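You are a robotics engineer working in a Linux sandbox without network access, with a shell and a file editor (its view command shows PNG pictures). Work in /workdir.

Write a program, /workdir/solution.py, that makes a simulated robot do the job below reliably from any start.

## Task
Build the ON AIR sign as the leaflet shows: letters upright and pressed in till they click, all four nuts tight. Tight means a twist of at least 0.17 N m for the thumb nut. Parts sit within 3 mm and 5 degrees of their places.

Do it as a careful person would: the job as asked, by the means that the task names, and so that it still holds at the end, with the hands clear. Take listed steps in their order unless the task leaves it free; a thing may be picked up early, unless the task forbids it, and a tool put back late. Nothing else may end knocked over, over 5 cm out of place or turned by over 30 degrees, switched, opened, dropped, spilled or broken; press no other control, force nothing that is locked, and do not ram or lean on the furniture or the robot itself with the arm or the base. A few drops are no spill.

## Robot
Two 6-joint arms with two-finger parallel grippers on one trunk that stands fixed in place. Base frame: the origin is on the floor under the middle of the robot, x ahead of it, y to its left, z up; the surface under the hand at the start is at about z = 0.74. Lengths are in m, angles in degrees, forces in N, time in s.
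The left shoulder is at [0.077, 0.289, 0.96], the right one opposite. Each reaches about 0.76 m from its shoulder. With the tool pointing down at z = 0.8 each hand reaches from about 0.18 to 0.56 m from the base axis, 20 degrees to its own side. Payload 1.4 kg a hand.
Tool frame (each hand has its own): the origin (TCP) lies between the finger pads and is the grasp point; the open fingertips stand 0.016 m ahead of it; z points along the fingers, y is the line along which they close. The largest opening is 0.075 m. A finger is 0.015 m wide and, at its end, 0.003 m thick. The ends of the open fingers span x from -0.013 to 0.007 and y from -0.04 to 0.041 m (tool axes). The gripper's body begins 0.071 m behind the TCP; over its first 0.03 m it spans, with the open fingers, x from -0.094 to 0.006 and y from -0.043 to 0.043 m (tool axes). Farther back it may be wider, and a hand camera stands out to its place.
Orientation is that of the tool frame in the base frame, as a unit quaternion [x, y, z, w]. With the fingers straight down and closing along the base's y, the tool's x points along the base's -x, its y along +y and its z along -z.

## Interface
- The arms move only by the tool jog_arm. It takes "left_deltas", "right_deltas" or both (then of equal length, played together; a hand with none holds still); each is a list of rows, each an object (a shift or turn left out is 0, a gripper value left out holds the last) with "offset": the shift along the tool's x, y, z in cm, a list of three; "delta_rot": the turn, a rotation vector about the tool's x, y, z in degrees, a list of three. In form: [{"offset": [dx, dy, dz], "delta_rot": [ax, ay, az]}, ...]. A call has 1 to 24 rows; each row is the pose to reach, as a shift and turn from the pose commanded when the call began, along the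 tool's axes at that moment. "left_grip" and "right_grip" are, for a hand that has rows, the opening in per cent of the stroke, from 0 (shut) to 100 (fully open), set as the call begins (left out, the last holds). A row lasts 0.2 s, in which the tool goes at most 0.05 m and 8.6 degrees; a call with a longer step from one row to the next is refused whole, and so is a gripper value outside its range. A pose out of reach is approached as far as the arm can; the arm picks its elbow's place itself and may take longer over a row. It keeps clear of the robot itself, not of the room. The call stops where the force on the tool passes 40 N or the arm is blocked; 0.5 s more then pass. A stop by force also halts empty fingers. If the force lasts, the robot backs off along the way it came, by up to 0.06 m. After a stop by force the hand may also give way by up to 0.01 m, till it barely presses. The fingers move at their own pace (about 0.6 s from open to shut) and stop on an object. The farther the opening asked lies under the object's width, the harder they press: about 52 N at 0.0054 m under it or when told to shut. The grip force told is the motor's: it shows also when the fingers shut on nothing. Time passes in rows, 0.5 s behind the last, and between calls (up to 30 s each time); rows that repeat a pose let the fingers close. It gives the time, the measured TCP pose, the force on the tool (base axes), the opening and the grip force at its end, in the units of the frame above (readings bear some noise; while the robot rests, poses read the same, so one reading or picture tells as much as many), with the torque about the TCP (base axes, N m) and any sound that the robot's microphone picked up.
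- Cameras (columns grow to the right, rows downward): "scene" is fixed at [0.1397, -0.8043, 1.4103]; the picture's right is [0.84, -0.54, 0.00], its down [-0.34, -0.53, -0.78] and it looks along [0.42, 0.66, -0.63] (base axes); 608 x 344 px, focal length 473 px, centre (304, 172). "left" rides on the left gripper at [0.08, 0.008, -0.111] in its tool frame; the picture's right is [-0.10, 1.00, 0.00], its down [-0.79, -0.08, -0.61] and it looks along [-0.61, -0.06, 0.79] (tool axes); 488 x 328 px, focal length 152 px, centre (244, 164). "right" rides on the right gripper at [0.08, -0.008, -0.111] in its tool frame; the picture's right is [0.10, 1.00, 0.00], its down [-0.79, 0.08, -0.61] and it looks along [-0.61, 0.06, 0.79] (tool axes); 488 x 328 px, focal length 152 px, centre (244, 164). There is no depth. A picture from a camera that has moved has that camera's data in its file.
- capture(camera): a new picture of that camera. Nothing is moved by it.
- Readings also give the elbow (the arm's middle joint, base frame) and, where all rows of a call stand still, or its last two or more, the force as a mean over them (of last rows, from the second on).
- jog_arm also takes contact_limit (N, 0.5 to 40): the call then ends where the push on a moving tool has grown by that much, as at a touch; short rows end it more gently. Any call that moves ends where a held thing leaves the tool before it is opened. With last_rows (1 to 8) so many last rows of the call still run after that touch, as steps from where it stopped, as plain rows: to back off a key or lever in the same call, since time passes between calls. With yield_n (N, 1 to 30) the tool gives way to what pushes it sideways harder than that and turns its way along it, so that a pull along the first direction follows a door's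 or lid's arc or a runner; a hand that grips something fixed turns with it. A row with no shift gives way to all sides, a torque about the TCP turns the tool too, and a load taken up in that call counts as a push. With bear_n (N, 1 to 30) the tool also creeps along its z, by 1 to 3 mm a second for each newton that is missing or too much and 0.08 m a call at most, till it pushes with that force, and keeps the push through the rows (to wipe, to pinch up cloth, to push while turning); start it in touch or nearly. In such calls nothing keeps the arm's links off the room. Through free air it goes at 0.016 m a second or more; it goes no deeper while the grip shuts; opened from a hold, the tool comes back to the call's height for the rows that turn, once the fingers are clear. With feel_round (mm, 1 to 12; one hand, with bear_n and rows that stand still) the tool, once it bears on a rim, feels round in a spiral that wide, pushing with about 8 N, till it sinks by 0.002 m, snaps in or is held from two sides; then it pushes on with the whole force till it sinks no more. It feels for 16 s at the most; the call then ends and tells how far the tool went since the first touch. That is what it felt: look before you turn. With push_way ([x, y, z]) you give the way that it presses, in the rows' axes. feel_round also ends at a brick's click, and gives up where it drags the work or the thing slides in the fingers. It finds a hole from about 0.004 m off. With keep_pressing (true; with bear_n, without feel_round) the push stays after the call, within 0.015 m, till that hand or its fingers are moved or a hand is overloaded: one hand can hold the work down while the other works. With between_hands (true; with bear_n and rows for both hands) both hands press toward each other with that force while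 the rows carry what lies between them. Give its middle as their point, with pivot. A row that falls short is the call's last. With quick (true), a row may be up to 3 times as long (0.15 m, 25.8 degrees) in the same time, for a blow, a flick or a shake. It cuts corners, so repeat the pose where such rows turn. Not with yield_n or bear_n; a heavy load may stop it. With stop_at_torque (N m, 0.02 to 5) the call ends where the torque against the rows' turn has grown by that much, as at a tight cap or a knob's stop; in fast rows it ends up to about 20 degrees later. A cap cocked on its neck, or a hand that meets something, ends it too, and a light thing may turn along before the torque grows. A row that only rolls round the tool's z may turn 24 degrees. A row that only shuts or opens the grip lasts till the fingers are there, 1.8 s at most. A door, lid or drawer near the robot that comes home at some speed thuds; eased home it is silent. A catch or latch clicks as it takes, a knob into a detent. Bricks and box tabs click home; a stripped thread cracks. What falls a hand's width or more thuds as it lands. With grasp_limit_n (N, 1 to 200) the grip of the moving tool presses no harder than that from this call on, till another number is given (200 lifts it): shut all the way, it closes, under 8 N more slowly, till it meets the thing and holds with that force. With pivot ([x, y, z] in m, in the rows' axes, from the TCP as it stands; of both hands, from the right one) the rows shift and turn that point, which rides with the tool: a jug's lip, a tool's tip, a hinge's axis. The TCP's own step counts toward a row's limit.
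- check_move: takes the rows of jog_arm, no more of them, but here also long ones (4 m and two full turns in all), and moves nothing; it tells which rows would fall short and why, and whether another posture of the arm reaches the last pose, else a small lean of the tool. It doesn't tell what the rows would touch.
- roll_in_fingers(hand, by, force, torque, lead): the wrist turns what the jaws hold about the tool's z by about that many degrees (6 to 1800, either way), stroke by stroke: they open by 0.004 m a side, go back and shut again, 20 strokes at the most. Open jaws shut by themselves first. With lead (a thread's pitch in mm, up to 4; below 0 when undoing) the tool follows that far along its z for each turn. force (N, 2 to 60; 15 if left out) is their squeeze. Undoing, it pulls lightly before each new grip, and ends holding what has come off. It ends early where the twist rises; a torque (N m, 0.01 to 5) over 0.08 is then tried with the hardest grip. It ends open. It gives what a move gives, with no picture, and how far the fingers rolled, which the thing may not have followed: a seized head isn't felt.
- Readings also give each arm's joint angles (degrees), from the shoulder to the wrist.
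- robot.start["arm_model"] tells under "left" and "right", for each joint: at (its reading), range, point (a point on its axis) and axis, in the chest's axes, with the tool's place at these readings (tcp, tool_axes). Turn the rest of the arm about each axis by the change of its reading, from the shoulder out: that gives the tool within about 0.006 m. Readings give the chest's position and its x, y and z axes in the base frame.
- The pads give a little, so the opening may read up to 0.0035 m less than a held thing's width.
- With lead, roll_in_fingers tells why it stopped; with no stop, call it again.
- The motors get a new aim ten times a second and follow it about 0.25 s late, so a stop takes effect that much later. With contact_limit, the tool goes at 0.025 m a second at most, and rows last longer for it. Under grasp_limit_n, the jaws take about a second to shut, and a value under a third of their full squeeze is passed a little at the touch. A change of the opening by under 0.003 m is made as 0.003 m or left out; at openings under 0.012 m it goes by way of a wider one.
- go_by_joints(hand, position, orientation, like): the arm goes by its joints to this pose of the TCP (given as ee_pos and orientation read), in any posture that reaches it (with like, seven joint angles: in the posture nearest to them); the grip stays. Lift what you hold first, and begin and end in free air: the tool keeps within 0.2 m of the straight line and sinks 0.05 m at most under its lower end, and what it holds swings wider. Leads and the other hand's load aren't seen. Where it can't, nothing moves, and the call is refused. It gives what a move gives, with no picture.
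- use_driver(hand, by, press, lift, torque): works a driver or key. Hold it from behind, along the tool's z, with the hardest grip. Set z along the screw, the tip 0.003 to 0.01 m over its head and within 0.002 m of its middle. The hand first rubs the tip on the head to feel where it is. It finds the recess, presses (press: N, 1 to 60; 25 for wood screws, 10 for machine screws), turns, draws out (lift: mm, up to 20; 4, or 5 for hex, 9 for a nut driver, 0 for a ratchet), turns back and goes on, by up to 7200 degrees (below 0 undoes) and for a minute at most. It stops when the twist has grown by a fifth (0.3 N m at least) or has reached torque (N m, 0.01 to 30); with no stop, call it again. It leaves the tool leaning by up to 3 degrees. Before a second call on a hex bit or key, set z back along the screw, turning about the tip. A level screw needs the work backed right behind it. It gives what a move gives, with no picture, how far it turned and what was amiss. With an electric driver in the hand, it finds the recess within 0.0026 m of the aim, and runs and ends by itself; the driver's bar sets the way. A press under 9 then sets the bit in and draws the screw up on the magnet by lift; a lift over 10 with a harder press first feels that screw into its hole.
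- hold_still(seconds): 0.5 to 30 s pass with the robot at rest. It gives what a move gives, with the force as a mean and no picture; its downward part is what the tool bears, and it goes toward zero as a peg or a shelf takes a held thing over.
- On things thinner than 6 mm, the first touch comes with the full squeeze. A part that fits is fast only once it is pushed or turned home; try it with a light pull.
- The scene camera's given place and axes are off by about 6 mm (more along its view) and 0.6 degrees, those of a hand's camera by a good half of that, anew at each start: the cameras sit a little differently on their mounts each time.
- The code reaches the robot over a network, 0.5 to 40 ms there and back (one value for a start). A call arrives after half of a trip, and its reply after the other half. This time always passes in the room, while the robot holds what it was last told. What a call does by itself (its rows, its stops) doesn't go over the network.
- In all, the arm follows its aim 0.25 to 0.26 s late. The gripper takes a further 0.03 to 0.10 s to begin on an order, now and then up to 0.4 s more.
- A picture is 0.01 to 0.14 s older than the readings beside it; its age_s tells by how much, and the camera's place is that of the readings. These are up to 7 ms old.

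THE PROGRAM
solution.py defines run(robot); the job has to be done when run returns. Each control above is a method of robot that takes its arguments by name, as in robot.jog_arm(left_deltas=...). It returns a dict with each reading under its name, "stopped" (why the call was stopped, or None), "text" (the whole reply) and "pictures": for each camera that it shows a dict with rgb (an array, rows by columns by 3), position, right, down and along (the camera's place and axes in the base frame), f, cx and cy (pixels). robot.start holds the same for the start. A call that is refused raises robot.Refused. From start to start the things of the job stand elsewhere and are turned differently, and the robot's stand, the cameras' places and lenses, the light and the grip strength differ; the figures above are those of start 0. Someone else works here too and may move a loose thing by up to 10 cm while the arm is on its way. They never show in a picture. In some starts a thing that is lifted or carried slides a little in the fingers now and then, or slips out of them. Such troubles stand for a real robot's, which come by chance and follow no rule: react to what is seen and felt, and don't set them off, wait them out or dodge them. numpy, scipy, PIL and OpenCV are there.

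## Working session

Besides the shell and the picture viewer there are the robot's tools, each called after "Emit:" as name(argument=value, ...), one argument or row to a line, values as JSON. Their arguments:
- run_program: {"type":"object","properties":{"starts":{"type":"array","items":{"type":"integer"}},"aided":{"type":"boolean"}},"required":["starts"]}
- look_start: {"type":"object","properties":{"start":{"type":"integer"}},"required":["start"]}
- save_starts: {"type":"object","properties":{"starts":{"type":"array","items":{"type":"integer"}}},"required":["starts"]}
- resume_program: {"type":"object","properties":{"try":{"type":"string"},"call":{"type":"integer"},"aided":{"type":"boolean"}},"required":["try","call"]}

Start 0 reads:
time_s: 0.0
left_ee_pos: [0.3172, 0.0997, 0.9624]
left_orientation: [0.002, 1.0, -0.005, 0.001]
left_wrist_force: [-0.6, 0.4, -1.2]
left_ft_torque: [0.0, -0.02, -0.03]
left_gripper_width: 0.075
left_grip_force: 0.1
left_joint angles: [33.4, 19.5, 0.0, 85.7, 74.4, 89.5, 33.2]
left_elbow: [0.15, 0.241, 1.209]
right_ee_pos: [0.3498, -0.1834, 0.9617]
right_orientation: [0.0, 1.0, 0.004, 0.003]
right_wrist_force: [-0.4, 0.0, 0.1]
right_ft_torque: [-0.02, 0.03, 0.0]
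right_gripper_width: 0.075
right_grip_force: 0.1
right_joint angles: [19.1, 17.6, 0.0, 88.3, 73.7, 89.6, 19.1]
right_elbow: [0.1542, -0.2671, 1.212]
chest position: [-0.0, 0.0, 0.9602]
chest axes: [[1.0, -0.0002, 0.0], [0.0002, 1.0, 0.0], [0.0, 0.0, 1.0]]
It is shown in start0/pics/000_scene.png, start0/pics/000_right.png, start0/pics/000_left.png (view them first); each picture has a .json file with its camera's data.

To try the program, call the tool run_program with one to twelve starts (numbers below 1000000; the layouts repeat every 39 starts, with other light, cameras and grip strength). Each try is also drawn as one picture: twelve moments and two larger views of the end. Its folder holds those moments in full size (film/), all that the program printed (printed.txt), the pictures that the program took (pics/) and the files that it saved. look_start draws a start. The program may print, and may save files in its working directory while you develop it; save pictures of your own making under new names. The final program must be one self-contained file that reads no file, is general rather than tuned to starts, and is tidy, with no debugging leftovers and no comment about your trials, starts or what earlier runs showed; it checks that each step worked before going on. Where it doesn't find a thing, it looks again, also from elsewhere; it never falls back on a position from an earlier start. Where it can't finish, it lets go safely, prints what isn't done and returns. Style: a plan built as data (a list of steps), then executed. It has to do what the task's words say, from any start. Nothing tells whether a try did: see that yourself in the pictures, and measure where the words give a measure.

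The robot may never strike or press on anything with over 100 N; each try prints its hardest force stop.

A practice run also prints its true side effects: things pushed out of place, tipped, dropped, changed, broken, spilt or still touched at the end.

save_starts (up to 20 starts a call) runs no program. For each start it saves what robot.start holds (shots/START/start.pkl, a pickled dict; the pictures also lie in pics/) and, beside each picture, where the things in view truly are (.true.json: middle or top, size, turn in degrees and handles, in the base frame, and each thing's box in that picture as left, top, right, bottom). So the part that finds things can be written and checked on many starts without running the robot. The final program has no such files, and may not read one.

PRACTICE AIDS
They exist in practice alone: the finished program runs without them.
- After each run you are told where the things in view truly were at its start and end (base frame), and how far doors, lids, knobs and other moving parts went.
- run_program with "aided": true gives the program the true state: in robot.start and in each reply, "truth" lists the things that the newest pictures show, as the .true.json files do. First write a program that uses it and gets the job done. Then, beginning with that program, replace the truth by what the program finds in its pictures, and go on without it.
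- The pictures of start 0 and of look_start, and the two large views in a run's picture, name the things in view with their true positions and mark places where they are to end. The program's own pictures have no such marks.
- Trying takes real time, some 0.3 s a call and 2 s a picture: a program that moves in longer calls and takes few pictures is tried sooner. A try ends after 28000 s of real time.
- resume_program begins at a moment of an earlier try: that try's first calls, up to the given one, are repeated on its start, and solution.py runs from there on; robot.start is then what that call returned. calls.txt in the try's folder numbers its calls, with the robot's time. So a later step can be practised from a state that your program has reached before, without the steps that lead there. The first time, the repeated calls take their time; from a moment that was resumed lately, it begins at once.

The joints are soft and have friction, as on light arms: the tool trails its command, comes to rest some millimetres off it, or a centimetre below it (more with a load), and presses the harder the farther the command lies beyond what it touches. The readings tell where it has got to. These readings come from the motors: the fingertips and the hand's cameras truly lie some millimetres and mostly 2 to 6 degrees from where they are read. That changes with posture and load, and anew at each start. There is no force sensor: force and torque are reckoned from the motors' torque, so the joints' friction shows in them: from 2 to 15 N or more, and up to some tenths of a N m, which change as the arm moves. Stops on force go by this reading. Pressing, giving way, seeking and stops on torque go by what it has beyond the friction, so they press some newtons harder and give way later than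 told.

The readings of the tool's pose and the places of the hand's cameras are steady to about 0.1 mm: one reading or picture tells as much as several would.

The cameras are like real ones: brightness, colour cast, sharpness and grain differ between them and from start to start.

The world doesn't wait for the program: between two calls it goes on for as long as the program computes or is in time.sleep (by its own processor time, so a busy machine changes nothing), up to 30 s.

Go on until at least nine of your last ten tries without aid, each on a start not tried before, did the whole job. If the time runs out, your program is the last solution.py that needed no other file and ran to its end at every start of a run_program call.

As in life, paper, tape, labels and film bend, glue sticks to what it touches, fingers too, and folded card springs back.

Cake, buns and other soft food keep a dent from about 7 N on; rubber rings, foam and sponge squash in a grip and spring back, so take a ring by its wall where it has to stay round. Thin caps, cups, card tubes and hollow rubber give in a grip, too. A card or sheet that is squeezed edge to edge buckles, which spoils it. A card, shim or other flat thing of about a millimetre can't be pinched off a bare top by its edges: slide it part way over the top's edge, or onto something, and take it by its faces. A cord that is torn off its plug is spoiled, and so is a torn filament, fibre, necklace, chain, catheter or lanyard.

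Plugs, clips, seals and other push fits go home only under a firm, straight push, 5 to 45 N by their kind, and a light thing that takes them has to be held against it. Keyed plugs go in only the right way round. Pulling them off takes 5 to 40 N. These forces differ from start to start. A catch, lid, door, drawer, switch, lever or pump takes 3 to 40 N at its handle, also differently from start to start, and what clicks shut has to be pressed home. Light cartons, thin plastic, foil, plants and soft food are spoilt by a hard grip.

```bash
cd /workdir; ls -laR . | head -50; cat start0/pics/*.json; nproc; free -g; python3 -V; python3 -c "import cv2, scipy, numpy; print(cv2.__version__, scipy.__version__, numpy.__version__)"
```

```text
.:
total 16
drwxr-xr-x  4 agent agent 4096 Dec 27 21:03 .
drwxr-xr-x 22 root  root  4096 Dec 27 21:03 ..
drwxr-xr-x  2 agent agent 4096 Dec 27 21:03 pics
drwxr-xr-x  3 agent agent 4096 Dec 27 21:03 start0

./pics:
total 8
drwxr-xr-x 2 agent agent 4096 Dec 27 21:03 .
drwxr-xr-x 4 agent agent 4096 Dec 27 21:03 ..

./start0:
total 12
drwxr-xr-x 3 agent agent 4096 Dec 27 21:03 .
drwxr-xr-x 4 agent agent 4096 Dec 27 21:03 ..
drwxr-xr-x 2 agent agent 4096 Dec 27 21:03 pics

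./start0/pics:
total 828
drwxr-xr-x 2 agent agent   4096 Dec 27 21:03 .
drwxr-xr-x 3 agent agent   4096 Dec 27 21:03 ..
-rw-r--r-- 1 agent agent    200 Jan  1  1970 000_left.json
-rw-r--r-- 1 agent agent 273756 Jan  1  1970 000_left.png
-rw-r--r-- 1 agent agent    199 Jan  1  1970 000_right.json
-rw-r--r-- 1 agent agent 221946 Jan  1  1970 000_right.png
-rw-r--r-- 1 agent agent    198 Jan  1  1970 000_scene.json
-rw-r--r-- 1 agent agent 325884 Jan  1  1970 000_scene.png
{"position": [0.2371, 0.1093, 1.0729], "right": [0.1015, 0.9948, -0.0095], "down": [0.7861, -0.0744, 0.6135], "along": [0.6097, -0.0698, -0.7896], "f": 152.3, "cx": 244.0, "cy": 164.0, "age_s": 0.029}{"position": [0.2681, -0.1924, 1.0716], "right": [-0.0961, 0.9954, 0.0098], "down": [0.7846, 0.0697, 0.6161], "along": [0.6125, 0.0669, -0.7876], "f": 152.3, "cx": 244.0, "cy": 164.0, "age_s": 0.021}{"position": [0.1397, -0.8043, 1.4103], "right": [0.844, -0.5364, 0.0], "down": [-0.3368, -0.5299, -0.7783], "along": [0.4175, 0.6569, -0.6279], "f": 472.6, "cx": 304.0, "cy": 172.0, "age_s": 0.075}2
               total        used        free      shared  buff/cache   available
Mem:               3           0           3           0           0           3
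Swap:              0           0           0
Python 3.13.15
4.12.0 1.16.1 2.3.5
```

View /workdir/start0/pics/000_scene.png

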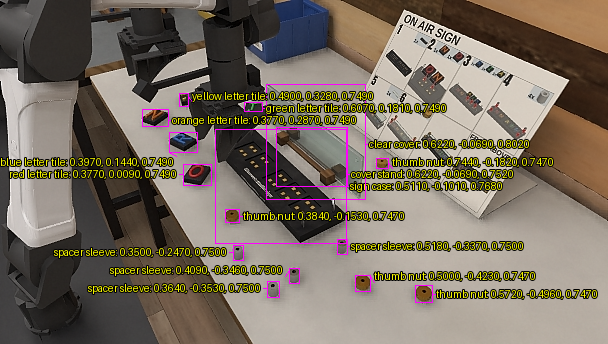

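View /workdir/start0/pics/000_right.png

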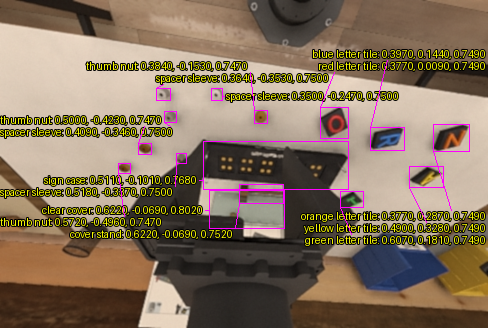

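View /workdir/start0/pics/000_left.png

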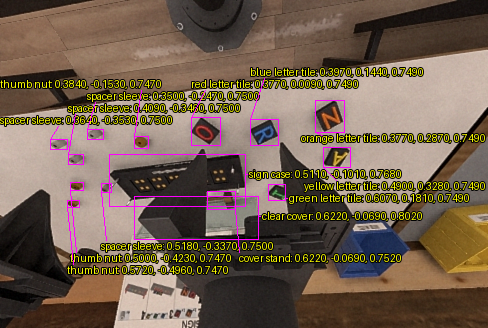

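Emit:
save_starts(
  starts=[0,1,2,3,4,5,6,7,8,9,10,11,12,13,14,15,16,17,18,19],
)

```text
shots/0: start.pkl, pics/000_scene.true.json, pics/000_right.true.json, pics/000_left.true.json
shots/1: start.pkl, pics/000_scene.true.json, pics/000_right.true.json, pics/000_left.true.json
shots/2: start.pkl, pics/000_scene.true.json, pics/000_right.true.json, pics/000_left.true.json
shots/3: start.pkl, pics/000_scene.true.json, pics/000_right.true.json, pics/000_left.true.json
shots/4: start.pkl, pics/000_scene.true.json, pics/000_right.true.json, pics/000_left.true.json
shots/5: start.pkl, pics/000_scene.true.json, pics/000_right.true.json, pics/000_left.true.json
shots/6: start.pkl, pics/000_scene.true.json, pics/000_right.true.json, pics/000_left.true.json
shots/7: start.pkl, pics/000_scene.true.json, pics/000_right.true.json, pics/000_left.true.json
shots/8: start.pkl, pics/000_scene.true.json, pics/000_right.true.json, pics/000_left.true.json
shots/9: start.pkl, pics/000_scene.true.json, pics/000_right.true.json, pics/000_left.true.json
shots/10: start.pkl, pics/000_scene.true.json, pics/000_right.true.json, pics/000_left.true.json
shots/11: start.pkl, pics/000_scene.true.json, pics/000_right.true.json, pics/000_left.true.json
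shots/12: start.pkl, pics/000_scene.true.json, pics/000_right.true.json, pics/000_left.true.json
shots/13: start.pkl, pics/000_scene.true.json, pics/000_right.true.json, pics/000_left.true.json
shots/14: start.pkl, pics/000_scene.true.json, pics/000_right.true.json, pics/000_left.true.json
shots/15: start.pkl, pics/000_scene.true.json, pics/000_right.true.json, pics/000_left.true.json
shots/16: start.pkl, pics/000_scene.true.json, pics/000_right.true.json, pics/000_left.true.json
shots/17: start.pkl, pics/000_scene.true.json, pics/000_right.true.json, pics/000_left.true.json
shots/18: start.pkl, pics/000_scene.true.json, pics/000_right.true.json, pics/000_left.true.json
shots/19: start.pkl, pics/000_scene.true.json, pics/000_right.true.json, pics/000_left.true.json
```

Emit:
look_start(
  start=1,
)

```text
time_s: 0.0
left_ee_pos: [0.3497, 0.2359, 0.9955]
left_orientation: [-0.001, 1.0, -0.004, 0.002]
left_wrist_force: [0.4, 0.9, 0.0]
left_ft_torque: [-0.01, 0.02, -0.02]
left_gripper_width: 0.0749
left_grip_force: 0.1
left_joint angles: [10.7, 14.8, 0.0, 84.3, 80.7, 89.7, 10.8]
left_elbow: [0.1461, 0.2839, 1.2148]
right_ee_pos: [0.307, -0.128, 0.9628]
right_orientation: [-0.001, 1.0, 0.003, 0.0]
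right_wrist_force: [-0.5, 1.1, -0.1]
right_ft_torque: [-0.03, 0.02, 0.03]
right_gripper_width: 0.0749
right_grip_force: 0.0
right_joint angles: [30.4, 14.4, 0.0, 92.2, 73.2, 89.7, 30.3]
right_elbow: [0.1338, -0.2569, 1.216]
chest position: [0.0001, 0.0, 0.9599]
chest axes: [[1.0, -0.0002, 0.0], [0.0002, 1.0, 0.0], [0.0, 0.0, 1.0]]
pictures: runs/002_start1/pics/000_scene.png, runs/002_start1/pics/000_right.png, runs/002_start1/pics/000_left.png
```

```bash
cd /workdir; ls -R shots/0; python3 -c "
import json
d=json.load(open('shots/0/pics/000_scene.true.json'))
print(type(d))
for t in (d if isinstance(d,list) else d.items()): print(t)
import pickle
s=pickle.load(open('shots/0/start.pkl','rb'))
for k,v in s.items():
    if k!='pictures': print(k, v)
for k,v in s['pictures'].items(): print(k,{a:(b if a!='rgb' else b.shape) for a,b in v.items()})
"
```

```text
shots/0:
pics
start.pkl

shots/0/pics:
000_left.json
000_left.png
000_left.true.json
000_right.json
000_right.png
000_right.true.json
000_scene.json
000_scene.png
000_scene.true.json
<class 'dict'>
('time_s', 0.0)
('things', [{'name': 'sign case', 'centre': [0.511, -0.101, 0.768], 'size': [0.36, 0.108, 0.057], 'yaw': -88.0, 'tilt': 0, 'foot_top_z': [0.74, 0.797], 'box': [215, 129, 346, 243]}, {'name': 'spacer sleeve', 'centre': [0.364, -0.353, 0.75], 'size': [0.018, 0.018, 0.02], 'yaw': 102.0, 'tilt': 0, 'foot_top_z': [0.74, 0.76], 'box': [267, 281, 279, 297]}, {'name': 'spacer sleeve', 'centre': [0.409, -0.346, 0.75], 'size': [0.018, 0.018, 0.02], 'yaw': -139.0, 'tilt': 0, 'foot_top_z': [0.74, 0.76], 'box': [289, 268, 299, 283]}, {'name': 'spacer sleeve', 'centre': [0.518, -0.337, 0.75], 'size': [0.018, 0.018, 0.02], 'yaw': -12.0, 'tilt': 0, 'foot_top_z': [0.74, 0.76], 'box': [337, 239, 347, 254]}, {'name': 'spacer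 sleeve', 'centre': [0.35, -0.247, 0.75], 'size': [0.018, 0.018, 0.02], 'yaw': 31.0, 'tilt': 0, 'foot_top_z': [0.74, 0.76], 'box': [233, 245, 243, 260]}, {'name': 'clear cover', 'centre': [0.622, -0.069, 0.802], 'size': [0.36, 0.108, 0.005], 'yaw': -88.0, 'tilt': 90, 'foot_top_z': [0.748, 0.856], 'box': [266, 84, 365, 199]}, {'name': 'red letter tile', 'centre': [0.377, 0.009, 0.749], 'size': [0.042, 0.052, 0.019], 'yaw': 132.0, 'tilt': 0, 'foot_top_z': [0.74, 0.759], 'box': [183, 164, 211, 185]}, {'name': 'orange letter tile', 'centre': [0.377, 0.287, 0.749], 'size': [0.042, 0.052, 0.019], 'yaw': -61.0, 'tilt': 0, 'foot_top_z': [0.74, 0.759], 'box': [142, 109, 168, 126]}, {'name': 'yellow letter tile', 'centre': [0.49, 0.328, 0.749], 'size': [0.042, 0.052, 0.019], 'yaw': -103.0, 'tilt': 0, 'foot_top_z': [0.74, 0.759], 'box': [179, 93, 188, 106]}, {'name': 'green letter tile', 'centre': [0.607, 0.181, 0.749], 'size': [0.042, 0.052, 0.019], 'yaw': -35.0, 'tilt': 0, 'foot_top_z': [0.74, 0.759], 'box': [244, 102, 262, 111]}, {'name': 'blue letter tile', 'centre': [0.397, 0.144, 0.749], 'size': [0.042, 0.052, 0.019], 'yaw': 21.0, 'tilt': 0, 'foot_top_z': [0.74, 0.759], 'box': [169, 132, 197, 152]}, {'name': 'thumb nut', 'centre': [0.5, -0.423, 0.747], 'size': [0.025, 0.025, 0.015], 'yaw': 72.0, 'tilt': 0, 'foot_top_z': [0.74, 0.755], 'box': [355, 275, 370, 291]}, {'name': 'thumb nut', 'centre': [0.384, -0.153, 0.747], 'size': [0.025, 0.025, 0.015], 'yaw': 109.0, 'tilt': 0, 'foot_top_z': [0.74, 0.755], 'box': [225, 209, 239, 222]}, {'name': 'thumb nut', 'centre': [0.744, -0.182, 0.747], 'size': [0.025, 0.025, 0.015], 'yaw': 35.0, 'tilt': 0, 'foot_top_z': [0.74, 0.755], 'box': [376, 158, 388, 168]}, {'name': 'thumb nut', 'centre': [0.572, -0.496, 0.747], 'size': [0.025, 0.025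, 0.015], 'yaw': -41.0, 'tilt': 0, 'foot_top_z': [0.74, 0.755], 'box': [415, 285, 432, 302]}, {'name': 'cover stand', 'centre': [0.622, -0.069, 0.752], 'size': [0.204, 0.056, 0.024], 'yaw': -88.0, 'tilt': 0, 'foot_top_z': [0.74, 0.764], 'box': [276, 127, 347, 186]}])
stopped None
text time_s: 0.0
left_ee_pos: [0.3172, 0.0997, 0.9624]
left_orientation: [0.002, 1.0, -0.005, 0.001]
left_wrist_force: [-0.6, 0.4, -1.2]
left_ft_torque: [0.0, -0.02, -0.03]
left_gripper_width: 0.075
left_grip_force: 0.1
left_joint angles: [33.4, 19.5, 0.0, 85.7, 74.4, 89.5, 33.2]
left_elbow: [0.15, 0.241, 1.209]
right_ee_pos: [0.3498, -0.1834, 0.9617]
right_orientation: [0.0, 1.0, 0.004, 0.003]
right_wrist_force: [-0.4, 0.0, 0.1]
right_ft_torque: [-0.02, 0.03, 0.0]
right_gripper_width: 0.075
right_grip_force: 0.1
right_joint angles: [19.1, 17.6, 0.0, 88.3, 73.7, 89.6, 19.1]
right_elbow: [0.1542, -0.2671, 1.212]
chest position: [-0.0, 0.0, 0.9602]
chest axes: [[1.0, -0.0002, 0.0], [0.0002, 1.0, 0.0], [0.0, 0.0, 1.0]]
time_s 0.0
left_ee_pos [0.3172, 0.0997, 0.9624]
left_orientation [0.002, 1.0, -0.005, 0.001]
left_wrist_force [-0.6, 0.4, -1.2]
left_ft_torque [0.0, -0.02, -0.03]
left_gripper_width 0.075
left_grip_force 0.1
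left_joint angles [33.4, 19.5, 0.0, 85.7, 74.4, 89.5, 33.2]
left_elbow [0.15, 0.241, 1.209]
right_ee_pos [0.3498, -0.1834, 0.9617]
right_orientation [0.0, 1.0, 0.004, 0.003]
right_wrist_force [-0.4, 0.0, 0.1]
right_ft_torque [-0.02, 0.03, 0.0]
right_gripper_width 0.075
right_grip_force 0.1
right_joint angles [19.1, 17.6, 0.0, 88.3, 73.7, 89.6, 19.1]
right_elbow [0.1542, -0.2671, 1.212]
chest position [-0.0, 0.0, 0.9602]
chest axes [[1.0, -0.0002, 0.0], [0.0002, 1.0, 0.0], [0.0, 0.0, 1.0]]
arm_model {'left': {'at': [33.39, 19.46, 0.0, 85.7, 74.41, 89.51, 33.22], 'range': [[-148.0, 173.0], [-88.0, 118.0], [0.0, 0.0], [2.0, 175.0], [-88.0, 88.0], [2.0, 178.0], [-118.0, 118.0]], 'point': [[0.06, 0.3, -0.0409], [0.0767, 0.289, 0.0], [0.0767, 0.289, 0.0], [0.1501, 0.2406, 0.2489], [0.3607, 0.1018, 0.2428], [0.3941, 0.0798, 0.169], [0.3612, 0.1011, 0.1335]], 'axis': [[0.0, 0.0, -1.0], [0.5503, 0.835, 0.0], [0.0, 0.0, 0.0], [0.5503, 0.835, 0.0], [0.5503, 0.835, 0.0], [0.8349, -0.5503, 0.0074], [-0.0015, 0.0113, 0.9999]], 'slides': [False, False, False, False, False, False, False], 'tcp': [0.3174, 0.0998, 0.0024], 'tool_axes': [[-1.0, 0.0029, -0.0015], [0.003, 0.9999, -0.0112], [0.0015, -0.0113, -0.9999]]}, 'right': {'at': [19.09, 17.58, 0.0, 88.34, 73.67, 89.62, 19.12], 'range': [[-148.0, 173.0], [-88.0, 118.0], [0.0, 0.0], [2.0, 175.0], [-88.0, 88.0], [2.0, 178.0], [-118.0, 118.0]], 'point': [[0.06, -0.3, -0.0409], [0.0789, -0.2934, 0.0], [0.0789, -0.2934, 0.0], [0.1543, -0.2674, 0.2517], [0.3925, -0.1849, 0.2422], [0.4303, -0.1718, 0.1684], [0.3931, -0.1845, 0.1329]], 'axis': [[0.0, 0.0, 1.0], [-0.327, 0.945, 0.0], [0.0, 0.0, 0.0], [-0.327, 0.945, 0.0], [-0.327, 0.945, 0.0], [-0.945, -0.327, -0.0072], [0.0046, 0.0086, -1.0]], 'slides': [False, False, False, False, False, False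, False], 'tcp': [0.3497, -0.1833, 0.0017], 'tool_axes': [[-1.0, 0.0005, -0.0046], [0.0005, 1.0, 0.0086], [0.0046, 0.0086, -1.0]]}}
scene {'position': array([ 0.1397, -0.8043,  1.4103]), 'right': array([ 0.844 , -0.5364,  0.    ]), 'down': array([-0.3368, -0.5299, -0.7783]), 'along': array([ 0.4175,  0.6569, -0.6279]), 'f': 472.6, 'cx': 304.0, 'cy': 172.0, 'age_s': 0.075, 'rgb': (344, 608, 3)}
right {'position': array([ 0.2681, -0.1924,  1.0716]), 'right': array([-0.0961,  0.9954,  0.0098]), 'down': array([0.7846, 0.0697, 0.6161]), 'along': array([ 0.6125,  0.0669, -0.7876]), 'f': 152.3, 'cx': 244.0, 'cy': 164.0, 'age_s': 0.021, 'rgb': (328, 488, 3)}
left {'position': array([0.2371, 0.1093, 1.0729]), 'right': array([ 0.1015,  0.9948, -0.0095]), 'down': array([ 0.7861, -0.0744,  0.6135]), 'along': array([ 0.6097, -0.0698, -0.7896]), 'f': 152.3, 'cx': 244.0, 'cy': 164.0, 'age_s': 0.029, 'rgb': (328, 488, 3)}
```

```bash
cd /workdir; mkdir -p v; python3 -c "
from PIL import Image
im=Image.open('shots/0/pics/000_scene.png'); im.resize((1824,1032),Image.LANCZOS).save('v/s0.png')
im.crop((370,0,590,220)).resize((1320,1320),Image.LANCZOS).save('v/l0.png')
"
```

```text
(no output)
```

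View /workdir/v/s0.png

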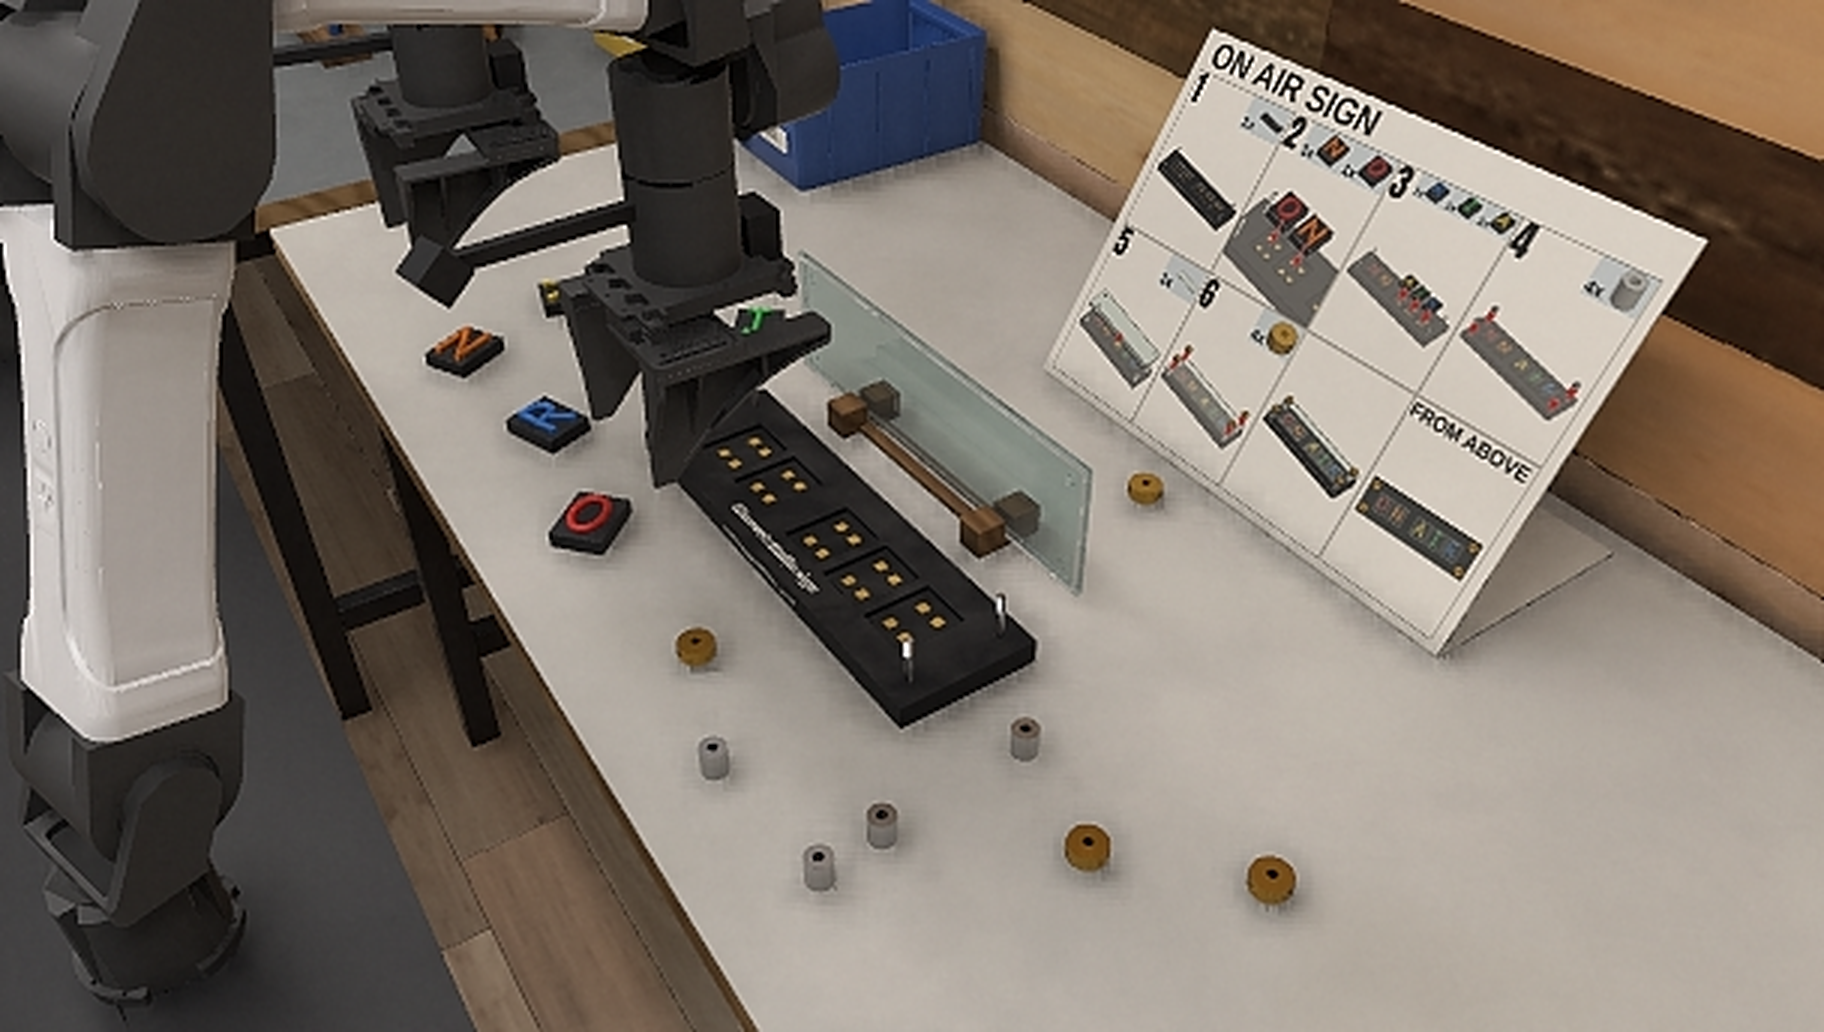

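View /workdir/v/l0.png

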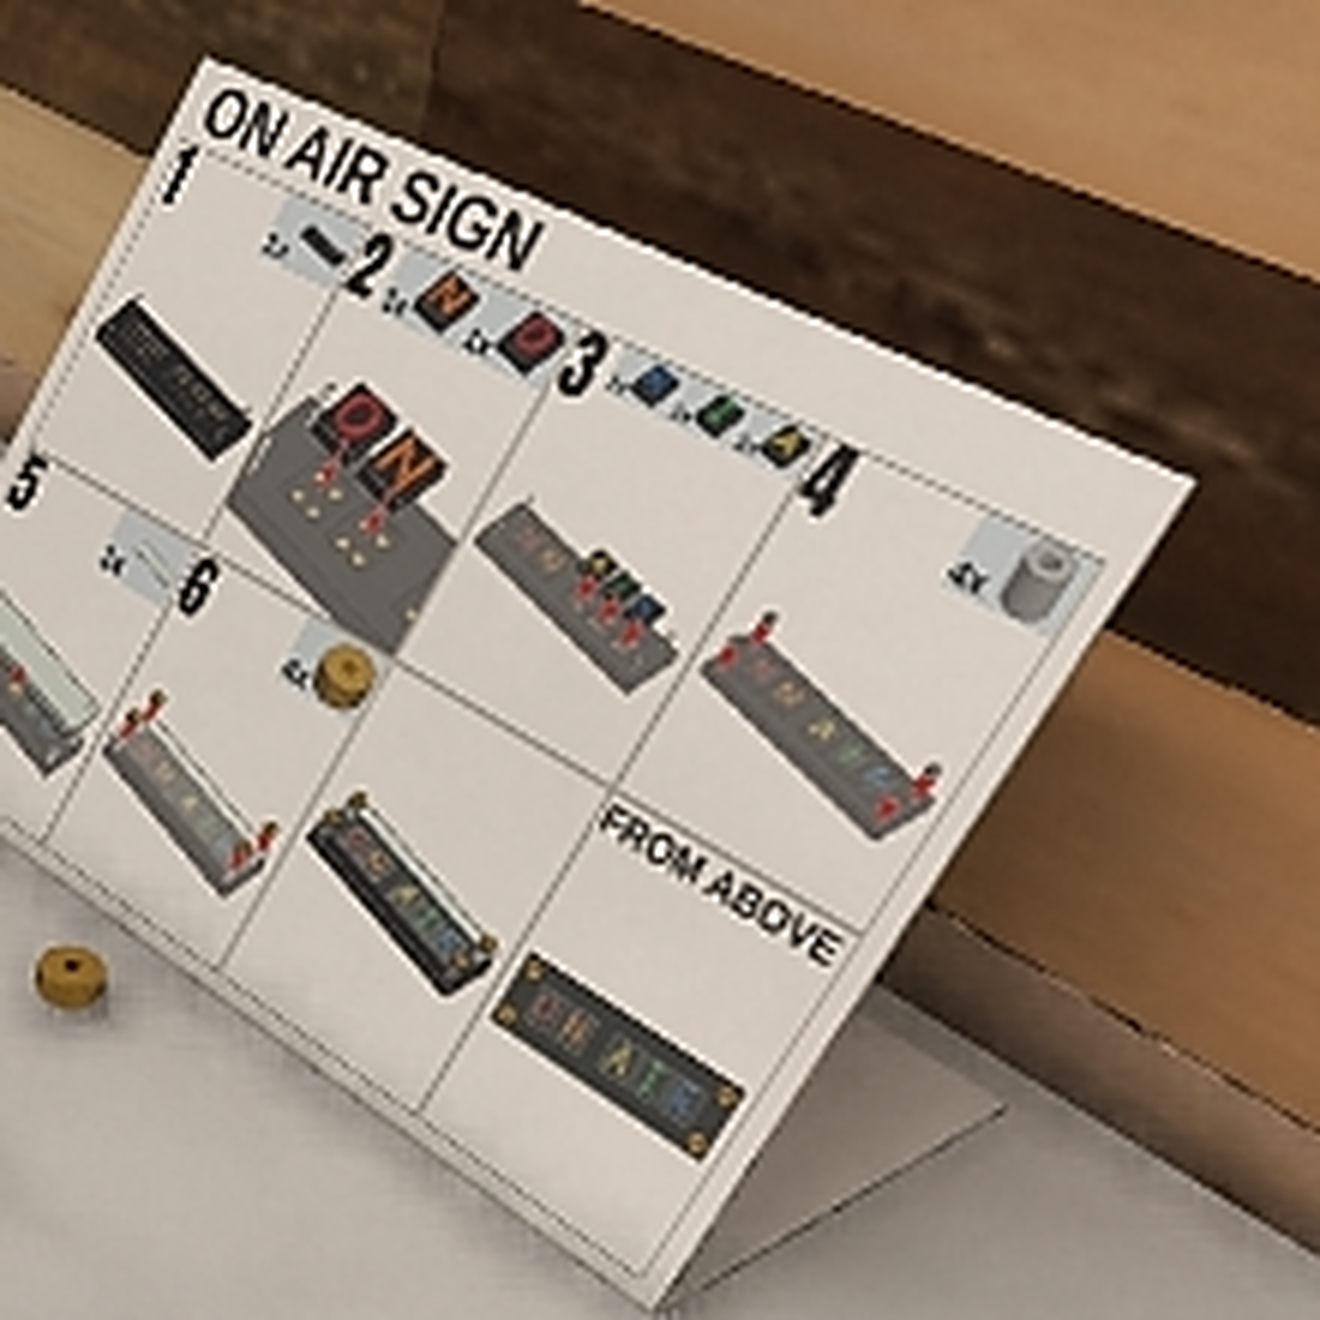

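Emit:
save_starts(
  starts=[20,21,22,23,24,25,26,27,28,29,30,31,32,33,34,35,36,37,38,39],
)

```text
shots/20: start.pkl, pics/000_scene.true.json, pics/000_right.true.json, pics/000_left.true.json
shots/21: start.pkl, pics/000_scene.true.json, pics/000_right.true.json, pics/000_left.true.json
shots/22: start.pkl, pics/000_scene.true.json, pics/000_right.true.json, pics/000_left.true.json
shots/23: start.pkl, pics/000_scene.true.json, pics/000_right.true.json, pics/000_left.true.json
shots/24: start.pkl, pics/000_scene.true.json, pics/000_right.true.json, pics/000_left.true.json
shots/25: start.pkl, pics/000_scene.true.json, pics/000_right.true.json, pics/000_left.true.json
shots/26: start.pkl, pics/000_scene.true.json, pics/000_right.true.json, pics/000_left.true.json
shots/27: start.pkl, pics/000_scene.true.json, pics/000_right.true.json, pics/000_left.true.json
shots/28: start.pkl, pics/000_scene.true.json, pics/000_right.true.json, pics/000_left.true.json
shots/29: start.pkl, pics/000_scene.true.json, pics/000_right.true.json, pics/000_left.true.json
shots/30: start.pkl, pics/000_scene.true.json, pics/000_right.true.json, pics/000_left.true.json
shots/31: start.pkl, pics/000_scene.true.json, pics/000_right.true.json, pics/000_left.true.json
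shots/32: start.pkl, pics/000_scene.true.json, pics/000_right.true.json, pics/000_left.true.json
shots/33: start.pkl, pics/000_scene.true.json, pics/000_right.true.json, pics/000_left.true.json
shots/34: start.pkl, pics/000_scene.true.json, pics/000_right.true.json, pics/000_left.true.json
shots/35: start.pkl, pics/000_scene.true.json, pics/000_right.true.json, pics/000_left.true.json
shots/36: start.pkl, pics/000_scene.true.json, pics/000_right.true.json, pics/000_left.true.json
shots/37: start.pkl, pics/000_scene.true.json, pics/000_right.true.json, pics/000_left.true.json
shots/38: start.pkl, pics/000_scene.true.json, pics/000_right.true.json, pics/000_left.true.json
shots/39: start.pkl, pics/000_scene.true.json, pics/000_right.true.json, pics/000_left.true.json
```

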